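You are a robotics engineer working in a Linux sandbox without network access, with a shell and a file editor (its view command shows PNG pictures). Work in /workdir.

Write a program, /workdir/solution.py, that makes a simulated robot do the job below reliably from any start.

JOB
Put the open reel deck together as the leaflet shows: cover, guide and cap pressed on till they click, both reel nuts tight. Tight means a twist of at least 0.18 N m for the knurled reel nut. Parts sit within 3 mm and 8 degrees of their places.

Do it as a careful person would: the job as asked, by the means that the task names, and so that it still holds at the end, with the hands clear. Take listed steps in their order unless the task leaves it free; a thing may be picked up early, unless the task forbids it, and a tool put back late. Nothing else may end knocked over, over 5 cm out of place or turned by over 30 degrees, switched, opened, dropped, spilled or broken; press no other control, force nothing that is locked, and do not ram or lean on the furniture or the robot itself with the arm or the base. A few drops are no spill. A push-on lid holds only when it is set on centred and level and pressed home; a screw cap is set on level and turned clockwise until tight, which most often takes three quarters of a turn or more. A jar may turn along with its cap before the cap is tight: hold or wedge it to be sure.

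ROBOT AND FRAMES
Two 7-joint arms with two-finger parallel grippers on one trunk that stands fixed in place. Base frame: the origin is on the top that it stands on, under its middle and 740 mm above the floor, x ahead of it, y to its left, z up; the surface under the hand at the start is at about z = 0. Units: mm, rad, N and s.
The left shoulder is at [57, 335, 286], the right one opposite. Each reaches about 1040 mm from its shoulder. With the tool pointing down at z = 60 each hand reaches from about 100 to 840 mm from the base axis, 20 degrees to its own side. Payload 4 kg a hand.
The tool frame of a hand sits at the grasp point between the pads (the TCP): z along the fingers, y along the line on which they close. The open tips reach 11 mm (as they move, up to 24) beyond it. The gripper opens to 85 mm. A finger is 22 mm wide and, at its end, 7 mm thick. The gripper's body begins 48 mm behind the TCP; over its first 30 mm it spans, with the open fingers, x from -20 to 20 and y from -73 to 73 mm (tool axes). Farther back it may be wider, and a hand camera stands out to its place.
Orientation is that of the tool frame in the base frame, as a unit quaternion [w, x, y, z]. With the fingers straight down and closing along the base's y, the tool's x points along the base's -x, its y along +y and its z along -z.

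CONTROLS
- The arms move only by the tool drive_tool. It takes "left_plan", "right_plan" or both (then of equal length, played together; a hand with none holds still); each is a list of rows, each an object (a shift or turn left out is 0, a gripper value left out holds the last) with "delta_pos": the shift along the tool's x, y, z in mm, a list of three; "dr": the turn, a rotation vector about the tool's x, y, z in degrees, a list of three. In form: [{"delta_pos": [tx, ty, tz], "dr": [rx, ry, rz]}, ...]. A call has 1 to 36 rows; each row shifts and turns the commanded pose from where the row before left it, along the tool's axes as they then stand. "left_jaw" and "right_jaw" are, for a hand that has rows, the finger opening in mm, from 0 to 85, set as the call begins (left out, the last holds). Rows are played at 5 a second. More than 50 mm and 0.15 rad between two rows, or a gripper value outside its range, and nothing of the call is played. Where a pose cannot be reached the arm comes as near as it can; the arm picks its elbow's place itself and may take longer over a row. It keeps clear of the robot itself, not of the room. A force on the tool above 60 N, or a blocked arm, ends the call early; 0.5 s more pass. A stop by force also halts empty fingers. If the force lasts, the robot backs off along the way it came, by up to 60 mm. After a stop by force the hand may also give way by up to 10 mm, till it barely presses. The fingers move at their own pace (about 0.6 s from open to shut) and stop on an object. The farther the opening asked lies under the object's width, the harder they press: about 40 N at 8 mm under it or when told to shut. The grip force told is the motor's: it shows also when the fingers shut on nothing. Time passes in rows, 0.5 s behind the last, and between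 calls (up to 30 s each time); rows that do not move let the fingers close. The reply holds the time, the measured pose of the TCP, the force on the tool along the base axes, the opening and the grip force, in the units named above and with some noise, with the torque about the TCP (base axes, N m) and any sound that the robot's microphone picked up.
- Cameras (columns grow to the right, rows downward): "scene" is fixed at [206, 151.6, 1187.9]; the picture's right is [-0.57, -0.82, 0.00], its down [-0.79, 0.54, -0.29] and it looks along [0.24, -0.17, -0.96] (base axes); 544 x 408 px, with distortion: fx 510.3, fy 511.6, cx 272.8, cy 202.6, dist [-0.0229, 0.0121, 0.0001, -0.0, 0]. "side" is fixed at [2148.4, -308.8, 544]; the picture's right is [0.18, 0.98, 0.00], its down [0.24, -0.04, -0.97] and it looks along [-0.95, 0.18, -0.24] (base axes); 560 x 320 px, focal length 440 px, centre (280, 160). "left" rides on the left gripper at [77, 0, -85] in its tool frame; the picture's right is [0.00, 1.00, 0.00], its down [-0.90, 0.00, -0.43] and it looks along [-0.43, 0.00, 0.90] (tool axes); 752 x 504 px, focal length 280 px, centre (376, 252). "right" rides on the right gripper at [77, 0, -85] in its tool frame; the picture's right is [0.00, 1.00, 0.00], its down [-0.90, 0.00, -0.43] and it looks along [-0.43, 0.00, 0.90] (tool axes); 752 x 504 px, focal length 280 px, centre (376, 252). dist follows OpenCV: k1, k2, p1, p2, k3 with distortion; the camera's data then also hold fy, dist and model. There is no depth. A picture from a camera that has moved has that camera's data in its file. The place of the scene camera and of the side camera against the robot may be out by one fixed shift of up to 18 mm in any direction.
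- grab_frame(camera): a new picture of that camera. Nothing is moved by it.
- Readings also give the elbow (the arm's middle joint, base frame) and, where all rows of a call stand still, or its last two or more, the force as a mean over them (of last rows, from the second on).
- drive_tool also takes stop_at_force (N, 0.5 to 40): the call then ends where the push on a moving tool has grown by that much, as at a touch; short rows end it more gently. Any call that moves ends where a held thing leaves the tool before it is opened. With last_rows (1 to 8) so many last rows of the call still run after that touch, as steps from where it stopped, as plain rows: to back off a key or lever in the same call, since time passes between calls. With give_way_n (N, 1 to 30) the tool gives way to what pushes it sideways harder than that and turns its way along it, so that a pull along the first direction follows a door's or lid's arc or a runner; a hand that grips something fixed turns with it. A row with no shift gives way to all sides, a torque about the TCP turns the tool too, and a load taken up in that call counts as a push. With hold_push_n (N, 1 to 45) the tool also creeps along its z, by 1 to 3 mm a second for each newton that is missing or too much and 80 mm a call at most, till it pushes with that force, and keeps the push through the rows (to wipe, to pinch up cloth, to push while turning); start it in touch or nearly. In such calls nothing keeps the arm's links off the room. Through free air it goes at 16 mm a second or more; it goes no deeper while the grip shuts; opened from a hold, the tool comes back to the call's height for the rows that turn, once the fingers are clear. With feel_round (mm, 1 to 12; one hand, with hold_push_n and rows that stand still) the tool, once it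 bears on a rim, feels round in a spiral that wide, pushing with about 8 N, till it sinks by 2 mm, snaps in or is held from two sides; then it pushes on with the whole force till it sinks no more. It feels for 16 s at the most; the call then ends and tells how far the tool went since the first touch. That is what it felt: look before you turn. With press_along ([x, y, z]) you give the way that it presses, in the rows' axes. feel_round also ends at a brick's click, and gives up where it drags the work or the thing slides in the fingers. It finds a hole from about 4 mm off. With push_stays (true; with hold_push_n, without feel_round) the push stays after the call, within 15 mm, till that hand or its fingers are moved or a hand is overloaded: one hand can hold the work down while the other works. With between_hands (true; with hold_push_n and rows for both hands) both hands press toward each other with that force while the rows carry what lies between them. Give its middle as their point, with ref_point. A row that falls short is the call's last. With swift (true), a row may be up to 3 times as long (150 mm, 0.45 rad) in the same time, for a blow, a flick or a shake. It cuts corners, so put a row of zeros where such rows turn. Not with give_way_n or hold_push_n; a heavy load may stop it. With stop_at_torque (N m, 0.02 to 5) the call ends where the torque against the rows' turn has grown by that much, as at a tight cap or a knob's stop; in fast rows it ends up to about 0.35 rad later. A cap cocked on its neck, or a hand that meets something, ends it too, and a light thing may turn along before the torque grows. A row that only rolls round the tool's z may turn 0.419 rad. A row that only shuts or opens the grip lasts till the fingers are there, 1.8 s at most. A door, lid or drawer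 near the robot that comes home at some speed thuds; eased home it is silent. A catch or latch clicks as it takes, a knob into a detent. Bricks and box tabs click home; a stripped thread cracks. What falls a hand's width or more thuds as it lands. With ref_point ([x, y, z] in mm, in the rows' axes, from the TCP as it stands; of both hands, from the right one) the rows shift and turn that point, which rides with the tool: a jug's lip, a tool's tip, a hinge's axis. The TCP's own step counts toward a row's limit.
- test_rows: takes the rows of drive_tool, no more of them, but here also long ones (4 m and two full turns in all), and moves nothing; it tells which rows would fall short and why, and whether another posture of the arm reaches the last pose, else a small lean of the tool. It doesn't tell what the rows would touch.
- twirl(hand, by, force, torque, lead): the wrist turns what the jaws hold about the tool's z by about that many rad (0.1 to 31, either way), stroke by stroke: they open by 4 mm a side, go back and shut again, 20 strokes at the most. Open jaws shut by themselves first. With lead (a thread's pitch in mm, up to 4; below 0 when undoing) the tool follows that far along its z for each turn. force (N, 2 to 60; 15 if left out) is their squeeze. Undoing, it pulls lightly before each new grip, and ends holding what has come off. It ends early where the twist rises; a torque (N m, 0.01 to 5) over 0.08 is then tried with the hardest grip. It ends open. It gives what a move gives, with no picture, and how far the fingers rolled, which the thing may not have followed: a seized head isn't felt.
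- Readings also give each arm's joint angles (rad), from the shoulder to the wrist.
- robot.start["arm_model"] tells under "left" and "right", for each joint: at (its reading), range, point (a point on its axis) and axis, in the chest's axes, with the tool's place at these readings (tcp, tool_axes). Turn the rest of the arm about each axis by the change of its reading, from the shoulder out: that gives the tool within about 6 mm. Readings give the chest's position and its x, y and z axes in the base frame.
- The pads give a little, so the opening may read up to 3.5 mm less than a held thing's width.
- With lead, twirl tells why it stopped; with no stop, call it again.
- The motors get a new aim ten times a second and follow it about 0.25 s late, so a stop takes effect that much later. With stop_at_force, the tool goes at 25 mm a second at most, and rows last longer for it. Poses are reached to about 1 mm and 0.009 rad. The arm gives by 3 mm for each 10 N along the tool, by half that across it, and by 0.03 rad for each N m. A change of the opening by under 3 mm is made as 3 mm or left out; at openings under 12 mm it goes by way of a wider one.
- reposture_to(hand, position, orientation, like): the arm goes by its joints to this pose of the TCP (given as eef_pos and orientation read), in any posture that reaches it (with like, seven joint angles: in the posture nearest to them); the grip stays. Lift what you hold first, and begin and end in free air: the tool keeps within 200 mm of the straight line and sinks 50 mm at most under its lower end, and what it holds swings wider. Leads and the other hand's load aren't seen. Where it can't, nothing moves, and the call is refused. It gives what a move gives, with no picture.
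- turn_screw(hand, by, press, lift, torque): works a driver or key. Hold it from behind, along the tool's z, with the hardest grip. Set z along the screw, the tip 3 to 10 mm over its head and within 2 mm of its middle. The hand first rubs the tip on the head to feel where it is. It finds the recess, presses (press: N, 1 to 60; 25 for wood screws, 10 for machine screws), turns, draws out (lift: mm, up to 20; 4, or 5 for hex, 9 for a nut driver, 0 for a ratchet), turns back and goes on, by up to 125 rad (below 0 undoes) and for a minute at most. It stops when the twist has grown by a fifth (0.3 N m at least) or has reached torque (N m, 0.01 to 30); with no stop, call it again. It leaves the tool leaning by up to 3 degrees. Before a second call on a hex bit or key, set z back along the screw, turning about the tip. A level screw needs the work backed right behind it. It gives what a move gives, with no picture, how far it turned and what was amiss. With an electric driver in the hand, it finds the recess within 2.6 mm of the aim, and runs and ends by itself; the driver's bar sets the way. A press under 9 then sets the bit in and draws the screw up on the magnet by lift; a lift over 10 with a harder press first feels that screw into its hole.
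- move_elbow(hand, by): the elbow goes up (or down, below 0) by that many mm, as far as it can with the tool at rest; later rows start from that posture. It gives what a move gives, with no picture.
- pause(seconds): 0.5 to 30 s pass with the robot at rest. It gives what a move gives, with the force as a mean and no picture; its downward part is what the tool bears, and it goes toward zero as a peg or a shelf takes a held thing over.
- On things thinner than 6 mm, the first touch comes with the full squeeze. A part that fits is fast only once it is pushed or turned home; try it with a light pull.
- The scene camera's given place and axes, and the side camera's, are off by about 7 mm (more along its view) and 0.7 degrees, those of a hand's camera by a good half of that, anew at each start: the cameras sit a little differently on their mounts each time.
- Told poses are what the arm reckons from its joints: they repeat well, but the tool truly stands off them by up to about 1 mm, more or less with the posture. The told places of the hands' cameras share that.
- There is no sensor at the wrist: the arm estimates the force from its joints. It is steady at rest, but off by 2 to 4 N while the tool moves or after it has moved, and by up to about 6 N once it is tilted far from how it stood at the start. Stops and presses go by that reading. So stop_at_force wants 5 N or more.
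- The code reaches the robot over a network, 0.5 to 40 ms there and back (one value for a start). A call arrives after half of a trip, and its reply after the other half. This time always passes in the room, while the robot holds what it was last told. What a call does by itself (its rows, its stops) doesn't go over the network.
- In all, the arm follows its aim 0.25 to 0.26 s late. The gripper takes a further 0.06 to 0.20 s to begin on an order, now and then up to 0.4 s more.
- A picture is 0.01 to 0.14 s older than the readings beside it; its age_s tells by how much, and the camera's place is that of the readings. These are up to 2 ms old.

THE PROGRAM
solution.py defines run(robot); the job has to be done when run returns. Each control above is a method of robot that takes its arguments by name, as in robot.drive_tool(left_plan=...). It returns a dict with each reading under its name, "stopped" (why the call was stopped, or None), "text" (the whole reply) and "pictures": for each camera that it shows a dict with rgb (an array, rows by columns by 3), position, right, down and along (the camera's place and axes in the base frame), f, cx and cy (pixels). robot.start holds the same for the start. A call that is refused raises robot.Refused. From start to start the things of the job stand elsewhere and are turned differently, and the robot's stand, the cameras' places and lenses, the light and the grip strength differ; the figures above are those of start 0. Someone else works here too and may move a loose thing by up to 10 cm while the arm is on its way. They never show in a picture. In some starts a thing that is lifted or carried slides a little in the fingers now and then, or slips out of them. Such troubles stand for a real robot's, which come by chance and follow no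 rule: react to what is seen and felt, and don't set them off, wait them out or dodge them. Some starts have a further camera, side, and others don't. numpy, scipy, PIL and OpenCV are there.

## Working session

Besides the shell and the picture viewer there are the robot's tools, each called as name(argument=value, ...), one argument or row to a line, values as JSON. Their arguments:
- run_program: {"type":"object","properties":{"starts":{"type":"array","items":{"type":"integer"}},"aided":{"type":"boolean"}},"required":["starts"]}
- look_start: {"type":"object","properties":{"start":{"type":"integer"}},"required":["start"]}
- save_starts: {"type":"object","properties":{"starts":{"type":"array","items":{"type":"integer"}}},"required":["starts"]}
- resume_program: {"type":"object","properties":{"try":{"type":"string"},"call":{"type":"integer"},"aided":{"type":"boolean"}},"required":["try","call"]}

Start 0 reads:
time: 0.0
left_eef_pos: [421.4, 636.6, 286.7]
left_orientation: [0.0, 0.0, 1.0, 0.0]
left_ft_force: [0.0, 0.0, 0.0]
left_ft_torque: [0.0, 0.0, 0.0]
left_width: 85.0
left_grip_force: 0.1
left_joint angles: [-0.546, 0.414, 0.244, 1.407, -0.099, 1.333, -2.347]
left_elbow: [203.0, 422.8, 670.8]
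right_eef_pos: [416.0, -195.8, 339.4]
right_orientation: [0.0, 0.0, 1.0, -0.001]
right_ft_force: [0.0, 0.0, 0.0]
right_ft_torque: [0.0, 0.0, 0.0]
right_width: 85.0
right_grip_force: 0.1
right_joint angles: [-0.209, 0.236, -0.723, 1.548, 0.157, 1.419, 2.618]
right_elbow: [149.9, -355.9, 696.1]
chest position: [-0.0, 0.0, 285.8]
chest axes: [[1.0, -0.0002, 0.0], [0.0002, 1.0, 0.0], [0.0, 0.0, 1.0]]
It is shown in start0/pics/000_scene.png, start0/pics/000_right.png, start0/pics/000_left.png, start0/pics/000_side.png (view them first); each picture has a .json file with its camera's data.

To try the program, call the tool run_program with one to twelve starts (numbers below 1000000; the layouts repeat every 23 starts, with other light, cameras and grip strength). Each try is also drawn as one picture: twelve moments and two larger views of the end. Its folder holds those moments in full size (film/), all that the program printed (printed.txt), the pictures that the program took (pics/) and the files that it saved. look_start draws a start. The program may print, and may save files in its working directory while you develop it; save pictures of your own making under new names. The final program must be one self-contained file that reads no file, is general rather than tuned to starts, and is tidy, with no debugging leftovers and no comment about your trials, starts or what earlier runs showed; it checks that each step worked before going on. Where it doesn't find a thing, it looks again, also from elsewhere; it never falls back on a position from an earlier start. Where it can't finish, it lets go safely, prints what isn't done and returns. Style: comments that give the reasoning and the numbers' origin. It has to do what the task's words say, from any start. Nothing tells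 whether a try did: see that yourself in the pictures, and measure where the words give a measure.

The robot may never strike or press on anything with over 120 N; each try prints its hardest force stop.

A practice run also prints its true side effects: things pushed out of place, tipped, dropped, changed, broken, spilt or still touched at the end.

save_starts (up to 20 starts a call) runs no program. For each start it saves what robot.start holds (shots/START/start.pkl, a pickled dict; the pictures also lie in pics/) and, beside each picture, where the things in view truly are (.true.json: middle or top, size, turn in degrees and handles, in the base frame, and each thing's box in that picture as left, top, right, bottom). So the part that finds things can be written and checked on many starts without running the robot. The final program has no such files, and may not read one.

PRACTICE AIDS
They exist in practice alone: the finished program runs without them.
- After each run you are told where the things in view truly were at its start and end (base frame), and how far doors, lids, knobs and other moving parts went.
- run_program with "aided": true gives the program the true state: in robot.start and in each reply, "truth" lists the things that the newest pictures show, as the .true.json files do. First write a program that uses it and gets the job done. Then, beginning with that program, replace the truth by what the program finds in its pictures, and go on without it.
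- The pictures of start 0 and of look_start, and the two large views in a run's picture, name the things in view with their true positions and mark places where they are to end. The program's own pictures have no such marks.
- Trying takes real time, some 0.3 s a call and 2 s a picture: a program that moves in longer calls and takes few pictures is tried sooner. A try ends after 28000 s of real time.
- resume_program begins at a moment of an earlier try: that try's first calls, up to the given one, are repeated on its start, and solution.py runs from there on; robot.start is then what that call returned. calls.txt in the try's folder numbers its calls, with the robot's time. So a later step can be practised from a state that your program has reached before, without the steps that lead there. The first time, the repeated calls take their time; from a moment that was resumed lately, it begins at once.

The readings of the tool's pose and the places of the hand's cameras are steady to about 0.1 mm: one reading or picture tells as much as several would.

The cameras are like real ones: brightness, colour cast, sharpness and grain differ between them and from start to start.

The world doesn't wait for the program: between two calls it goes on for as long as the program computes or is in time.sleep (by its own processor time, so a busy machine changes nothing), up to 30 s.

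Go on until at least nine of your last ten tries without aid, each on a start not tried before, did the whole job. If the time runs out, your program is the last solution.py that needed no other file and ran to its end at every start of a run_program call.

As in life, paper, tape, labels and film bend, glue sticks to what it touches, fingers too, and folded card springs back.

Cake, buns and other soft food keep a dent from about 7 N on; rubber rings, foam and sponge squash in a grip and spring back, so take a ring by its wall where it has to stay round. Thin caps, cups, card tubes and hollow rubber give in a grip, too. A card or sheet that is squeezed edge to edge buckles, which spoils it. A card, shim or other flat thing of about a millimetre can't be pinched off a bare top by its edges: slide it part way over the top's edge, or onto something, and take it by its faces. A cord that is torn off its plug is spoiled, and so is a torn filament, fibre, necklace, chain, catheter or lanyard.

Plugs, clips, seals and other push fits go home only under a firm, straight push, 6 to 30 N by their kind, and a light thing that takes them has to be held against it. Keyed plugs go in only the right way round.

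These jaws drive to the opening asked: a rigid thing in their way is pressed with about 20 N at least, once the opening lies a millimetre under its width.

```bash
cd /workdir; ls -laR . | head -60; cat start0/pics/*.json; nproc; python3 -V; python3 -c "import cv2, numpy, scipy; print(cv2.__version__, numpy.__version__, scipy.__version__)"
```

```text
.:
total 16
drwxr-xr-x  4 agent agent 4096 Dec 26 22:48 .
drwxr-xr-x 22 root  root  4096 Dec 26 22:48 ..
drwxr-xr-x  2 agent agent 4096 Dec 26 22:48 pics
drwxr-xr-x  3 agent agent 4096 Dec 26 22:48 start0

./pics:
total 8
drwxr-xr-x 2 agent agent 4096 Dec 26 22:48 .
drwxr-xr-x 4 agent agent 4096 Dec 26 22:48 ..

./start0:
total 12
drwxr-xr-x 3 agent agent 4096 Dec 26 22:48 .
drwxr-xr-x 4 agent agent 4096 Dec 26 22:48 ..
drwxr-xr-x 2 agent agent 4096 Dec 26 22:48 pics

./start0/pics:
total 1632
drwxr-xr-x 2 agent agent   4096 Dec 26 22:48 .
drwxr-xr-x 3 agent agent   4096 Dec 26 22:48 ..
-rw-r--r-- 1 agent agent    193 Jan  1  1970 000_left.json
-rw-r--r-- 1 agent agent 491634 Jan  1  1970 000_left.png
-rw-r--r-- 1 agent agent    191 Jan  1  1970 000_right.json
-rw-r--r-- 1 agent agent 493087 Jan  1  1970 000_right.png
-rw-r--r-- 1 agent agent    272 Jan  1  1970 000_scene.json
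-rw-r--r-- 1 agent agent 368421 Jan  1  1970 000_scene.png
-rw-r--r-- 1 agent agent    193 Jan  1  1970 000_side.json
-rw-r--r-- 1 agent agent 285436 Jan  1  1970 000_side.png
{"position": [344.2, 636.1, 371.5], "right": [-0.0005, 1.0, -0.0002], "down": [0.9031, 0.0005, 0.4296], "along": [0.4296, 0.0001, -0.9031], "f": 279.9, "cx": 376.0, "cy": 252.0, "age_s": 0.039}{"position": [339.2, -194.8, 424.4], "right": [-0.0018, 1.0, -0.0014], "down": [0.9029, 0.0023, 0.43], "along": [0.43, -0.0006, -0.9029], "f": 279.9, "cx": 376.0, "cy": 252.0, "age_s": 0.033}{"position": [206.0, 151.6, 1187.9], "right": [-0.5661, -0.8244, 0.0], "down": [-0.7883, 0.5413, -0.2924], "along": [0.2411, -0.1655, -0.9563], "f": 510.3, "cx": 272.8, "cy": 202.6, "fy": 511.6, "dist": [-0.0229, 0.0121, 0.0001, -0.0, 0], "model": "radial", "age_s": 0.03}{"position": [2148.4, -308.8, 544.0], "right": [0.1833, 0.983, 0.0], "down": [0.2367, -0.0442, -0.9706], "along": [-0.9541, 0.178, -0.2408], "f": 439.6, "cx": 280.0, "cy": 160.0, "age_s": 0.02}2
Python 3.13.15
4.12.0 2.3.5 1.16.1
```

View /workdir/start0/pics/000_scene.png

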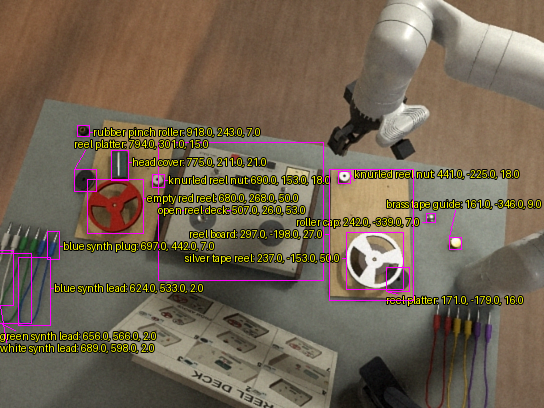

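View /workdir/start0/pics/000_right.png

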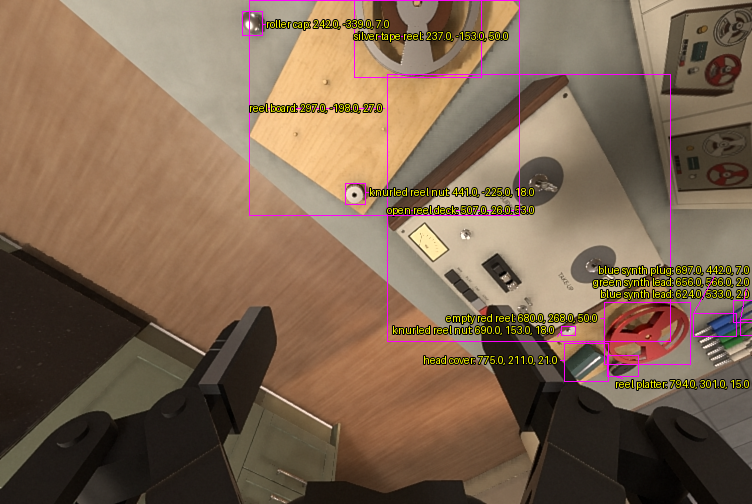

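View /workdir/start0/pics/000_left.png

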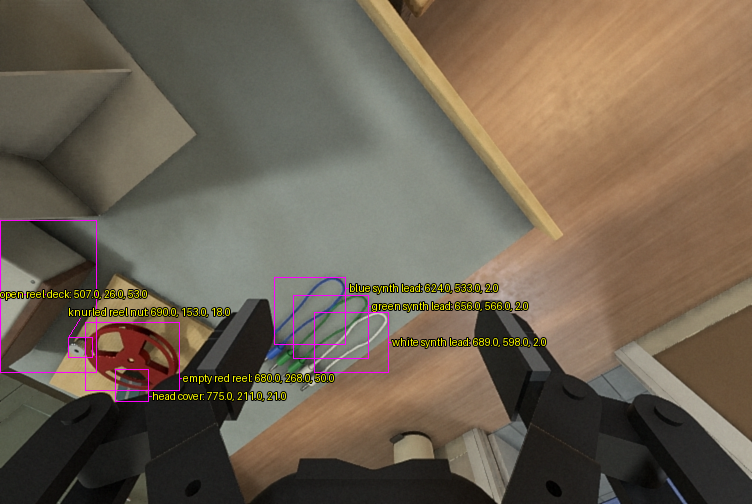

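View /workdir/start0/pics/000_side.png

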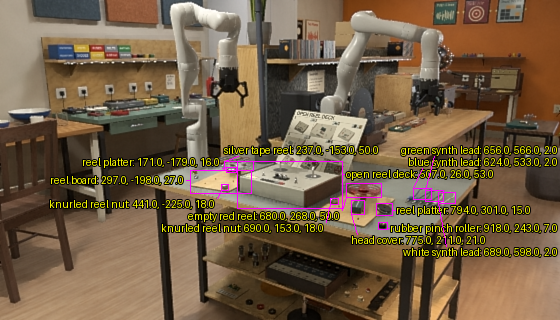

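save_starts(
  starts=[0,1,2,3,4,5,6,7,8,9,10,11,12,13,14,15,16,17,18,19],
)

```text
shots/0: start.pkl, pics/000_scene.true.json, pics/000_right.true.json, pics/000_left.true.json, pics/000_side.true.json
shots/1: start.pkl, pics/000_scene.true.json, pics/000_right.true.json, pics/000_left.true.json, pics/000_side.true.json
shots/2: start.pkl, pics/000_scene.true.json, pics/000_right.true.json, pics/000_left.true.json, pics/000_side.true.json
shots/3: start.pkl, pics/000_scene.true.json, pics/000_right.true.json, pics/000_left.true.json, pics/000_side.true.json
shots/4: start.pkl, pics/000_scene.true.json, pics/000_right.true.json, pics/000_left.true.json, pics/000_side.true.json
shots/5: start.pkl, pics/000_scene.true.json, pics/000_right.true.json, pics/000_left.true.json, pics/000_side.true.json
shots/6: start.pkl, pics/000_scene.true.json, pics/000_right.true.json, pics/000_left.true.json, pics/000_side.true.json
shots/7: start.pkl, pics/000_scene.true.json, pics/000_right.true.json, pics/000_left.true.json, pics/000_side.true.json
shots/8: start.pkl, pics/000_scene.true.json, pics/000_right.true.json, pics/000_left.true.json, pics/000_side.true.json
shots/9: start.pkl, pics/000_scene.true.json, pics/000_right.true.json, pics/000_left.true.json, pics/000_side.true.json
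shots/10: start.pkl, pics/000_scene.true.json, pics/000_right.true.json, pics/000_left.true.json, pics/000_side.true.json
shots/11: start.pkl, pics/000_scene.true.json, pics/000_right.true.json, pics/000_left.true.json, pics/000_side.true.json
shots/12: start.pkl, pics/000_scene.true.json, pics/000_right.true.json, pics/000_left.true.json, pics/000_side.true.json
shots/13: start.pkl, pics/000_scene.true.json, pics/000_right.true.json, pics/000_left.true.json, pics/000_side.true.json
shots/14: start.pkl, pics/000_scene.true.json, pics/000_right.true.json, pics/000_left.true.json, pics/000_side.true.json
shots/15: start.pkl, pics/000_scene.true.json, pics/000_right.true.json, pics/000_left.true.json, pics/000_side.true.json
shots/16: start.pkl, pics/000_scene.true.json, pics/000_right.true.json, pics/000_left.true.json, pics/000_side.true.json
shots/17: start.pkl, pics/000_scene.true.json, pics/000_right.true.json, pics/000_left.true.json, pics/000_side.true.json
shots/18: start.pkl, pics/000_scene.true.json, pics/000_right.true.json, pics/000_left.true.json, pics/000_side.true.json
shots/19: start.pkl, pics/000_scene.true.json, pics/000_right.true.json, pics/000_left.true.json, pics/000_side.true.json
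```

save_starts(
  starts=[20,21,22],
)

```text
shots/20: start.pkl, pics/000_scene.true.json, pics/000_right.true.json, pics/000_left.true.json, pics/000_side.true.json
shots/21: start.pkl, pics/000_scene.true.json, pics/000_right.true.json, pics/000_left.true.json, pics/000_side.true.json
shots/22: start.pkl, pics/000_scene.true.json, pics/000_right.true.json, pics/000_left.true.json, pics/000_side.true.json
```

```bash
cd /workdir; ls shots/0 shots/0/pics; cat shots/0/pics/000_scene.true.json; echo; python3 -c "
import pickle
d=pickle.load(open('shots/0/start.pkl','rb'))
for k,v in d.items():
    if k=='pictures':
        for c,p in v.items(): print(c,{a:(b.shape if hasattr(b,'shape') else b) for a,b in p.items()})
    else: print(k,':',v)
"
```

```text
shots/0:
pics
start.pkl

shots/0/pics:
000_left.json
000_left.png
000_left.true.json
000_right.json
000_right.png
000_right.true.json
000_scene.json
000_scene.png
000_scene.true.json
000_side.json
000_side.png
000_side.true.json
{"time_s": 0.0, "things": [{"name": "open reel deck", "centre": [507.0, 26.0, 53.0], "size": [330.0, 254.0, 106.0], "yaw": 43.0, "tilt": 0, "foot_top_z": [0.0, 106.0], "box": [158, 142, 323, 280]}, {"name": "reel platter", "centre": [171.0, -179.0, 16.0], "size": [52.0, 52.0, 14.0], "yaw": -50.0, "tilt": 0, "foot_top_z": [9.0, 23.0], "box": [386, 267, 409, 291]}, {"name": "silver tape reel", "centre": [237.0, -153.0, 50.0], "size": [127.0, 125.0, 12.0], "yaw": 33.0, "tilt": 0, "foot_top_z": [44.0, 56.0], "box": [346, 232, 403, 289]}, {"name": "reel platter", "centre": [794.0, 301.0, 15.0], "size": [52.0, 52.0, 14.0], "yaw": 114.0, "tilt": 18, "foot_top_z": [-3.0, 32.0], "box": [74, 169, 96, 191]}, {"name": "empty red reel", "centre": [680.0, 268.0, 50.0], "size": [127.0, 125.0, 12.0], "yaw":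 68.0, "tilt": 0, "foot_top_z": [44.0, 56.0], "box": [87, 179, 143, 233]}, {"name": "rubber pinch roller", "centre": [918.0, 243.0, 7.0], "size": [26.0, 26.0, 14.0], "yaw": 91.0, "tilt": 0, "foot_top_z": [0.0, 14.0], "box": [77, 125, 89, 136]}, {"name": "knurled reel nut", "centre": [441.0, -225.0, 18.0], "size": [28.0, 28.0, 17.0], "yaw": -28.0, "tilt": 0, "foot_top_z": [9.0, 26.0], "box": [338, 171, 350, 183]}, {"name": "knurled reel nut", "centre": [690.0, 153.0, 18.0], "size": [28.0, 28.0, 17.0], "yaw": 20.0, "tilt": 0, "foot_top_z": [9.0, 26.0], "box": [152, 174, 164, 187]}, {"name": "roller cap", "centre": [242.0, -339.0, 7.0], "size": [19.0, 19.0, 13.0], "yaw": 40.0, "tilt": 0, "foot_top_z": [0.0, 13.0], "box": [426, 213, 435, 222]}, {"name": "brass tape guide", "centre": [161.0, -346.0, 9.0], "size": [24.0, 24.0, 18.0], "yaw": -63.0, "tilt": 0, "foot_top_z": [0.0, 18.0], "box": [449, 237, 461, 249]}, {"name": "head cover", "centre": [775.0, 211.0, 21.0], "size": [71.0, 35.0, 24.0], "yaw": -29.0, "tilt": 0, "foot_top_z": [9.0, 33.0], "box": [111, 150, 128, 180]}, {"name": "reel board", "centre": [297.0, -198.0, 27.0], "size": [190.0, 310.0, 54.0], "yaw": 53.0, "tilt": 0, "foot_top_z": [0.0, 54.0], "box": [329, 169, 413, 300]}, {"name": "blue synth lead", "centre": [624.0, 533.0, 2.0], "corners": [[584.0, 589.0, 2.0], [565.0, 572.0, 2.0], [674.0, 465.0, 7.0], [691.0, 483.0, 7.0]], "top_z": 7.0, "box": [18, 257, 50, 325]}, {"name": "green synth lead", "centre": [656.0, 566.0, 2.0], "corners": [[608.0, 624.0, 2.0], [597.0, 610.0, 2.0], [706.0, 498.0, 7.0], [724.0, 516.0, 7.0]], "top_z": 7.0, "box": [-1, 253, 31, 323]}, {"name": "white synth lead", "centre": [689.0, 598.0, 2.0], "corners": [[641.0, 656.0, 2.0], [630.0, 642.0, 2.0], [739.0, 531.0, 7.0], [756.0, 548.0,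 7.0]], "top_z": 7.0, "box": [-1, 250, 13, 305]}, {"name": "blue synth plug", "centre": [697.0, 442.0, 7.0], "size": [14.0, 14.0, 70.0], "yaw": 45.0, "tilt": 90, "foot_top_z": [0.0, 14.0], "box": [47, 231, 59, 259]}]}
stopped : None
text : time: 0.0
left_eef_pos: [421.4, 636.6, 286.7]
left_orientation: [0.0, 0.0, 1.0, 0.0]
left_ft_force: [0.0, 0.0, 0.0]
left_ft_torque: [0.0, 0.0, 0.0]
left_width: 85.0
left_grip_force: 0.1
left_joint angles: [-0.546, 0.414, 0.244, 1.407, -0.099, 1.333, -2.347]
left_elbow: [203.0, 422.8, 670.8]
right_eef_pos: [416.0, -195.8, 339.4]
right_orientation: [0.0, 0.0, 1.0, -0.001]
right_ft_force: [0.0, 0.0, 0.0]
right_ft_torque: [0.0, 0.0, 0.0]
right_width: 85.0
right_grip_force: 0.1
right_joint angles: [-0.209, 0.236, -0.723, 1.548, 0.157, 1.419, 2.618]
right_elbow: [149.9, -355.9, 696.1]
chest position: [-0.0, 0.0, 285.8]
chest axes: [[1.0, -0.0002, 0.0], [0.0002, 1.0, 0.0], [0.0, 0.0, 1.0]]
time : 0.0
left_eef_pos : [421.4, 636.6, 286.7]
left_orientation : [0.0, 0.0, 1.0, 0.0]
left_ft_force : [0.0, 0.0, 0.0]
left_ft_torque : [0.0, 0.0, 0.0]
left_width : 85.0
left_grip_force : 0.1
left_joint angles : [-0.546, 0.414, 0.244, 1.407, -0.099, 1.333, -2.347]
left_elbow : [203.0, 422.8, 670.8]
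right_eef_pos : [416.0, -195.8, 339.4]
right_orientation : [0.0, 0.0, 1.0, -0.001]
right_ft_force : [0.0, 0.0, 0.0]
right_ft_torque : [0.0, 0.0, 0.0]
right_width : 85.0
right_grip_force : 0.1
right_joint angles : [-0.209, 0.236, -0.723, 1.548, 0.157, 1.419, 2.618]
right_elbow : [149.9, -355.9, 696.1]
chest position : [-0.0, 0.0, 285.8]
chest axes : [[1.0, -0.0002, 0.0], [0.0002, 1.0, 0.0], [0.0, 0.0, 1.0]]
scene {'position': (3,), 'right': (3,), 'down': (3,), 'along': (3,), 'f': 510.3, 'cx': 272.8, 'cy': 202.6, 'fy': 511.6, 'dist': (5,), 'model': 'radial', 'age_s': 0.03, 'rgb': (408, 544, 3)}
right {'position': (3,), 'right': (3,), 'down': (3,), 'along': (3,), 'f': 279.9, 'cx': 376.0, 'cy': 252.0, 'age_s': 0.033, 'rgb': (504, 752, 3)}
left {'position': (3,), 'right': (3,), 'down': (3,), 'along': (3,), 'f': 279.9, 'cx': 376.0, 'cy': 252.0, 'age_s': 0.039, 'rgb': (504, 752, 3)}
side {'position': (3,), 'right': (3,), 'down': (3,), 'along': (3,), 'f': 439.6, 'cx': 280.0, 'cy': 160.0, 'age_s': 0.02, 'rgb': (320, 560, 3)}
arm_model : {'left': {'at': [-0.54681, 0.41294, 0.24365, 1.40708, -0.09913, 1.33378, -2.34694], 'range': [[-3.05433, 3.05433], [-2.19911, 2.19911], [-3.05433, 3.05433], [0.03491, 2.53073], [-3.05433, 3.05433], [-2.04204, 2.04204], [-3.05433, 3.05433]], 'point': [[60.0, 330.0, -128.3], [57.2, 334.6, 0.0], [126.0, 383.9, 192.7], [202.6, 423.3, 384.8], [349.0, 563.3, 335.2], [421.3, 636.6, 310.3], [421.3, 636.5, 142.9]], 'axis': [[0.0, 0.0, -1.0], [-0.52, 0.8542, 0.0], [0.3429, 0.2087, 0.9159], [-0.6934, 0.7141, 0.0968], [0.6812, 0.6933, -0.235], [-0.7132, 0.701, 0.0007], [-0.0006, 0.0003, -1.0]], 'slides': [False, False, False, False, False, False, False], 'tcp': [421.2, 636.6, 0.8], 'tool_axes': [[-1.0, 0.0006, 0.0006], [0.0006, 1.0, 0.0003], [-0.0006, 0.0003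, -1.0]]}, 'right': {'at': [-0.20909, 0.23492, -0.72239, 1.54846, 0.1576, 1.41825, 2.61834], 'range': [[-3.05433, 3.05433], [-2.19911, 2.19911], [-3.05433, 3.05433], [0.03491, 2.53073], [-3.05433, 3.05433], [-2.04204, 2.04204], [-3.05433, 3.05433]], 'point': [[60.0, -330.0, -128.3], [58.9, -335.3, 0.0], [105.5, -351.7, 204.6], [150.3, -356.3, 410.2], [325.7, -247.8, 379.4], [416.3, -195.3, 363.2], [416.2, -195.4, 195.7]], 'axis': [[0.0, 0.0, 1.0], [0.2075, 0.9782, 0.0], [-0.2277, 0.0483, -0.9725], [-0.4734, 0.8673, 0.1539], [-0.8558, -0.4942, 0.1528], [-0.5002, 0.8659, -0.0012], [0.0002, 0.0015, 1.0]], 'slides': [False, False, False, False, False, False, False], 'tcp': [416.1, -195.6, 53.7], 'tool_axes': [[-1.0, -0.0007, 0.0002], [-0.0007, 1.0, -0.0015], [-0.0002, -0.0015, -1.0]]}}
```

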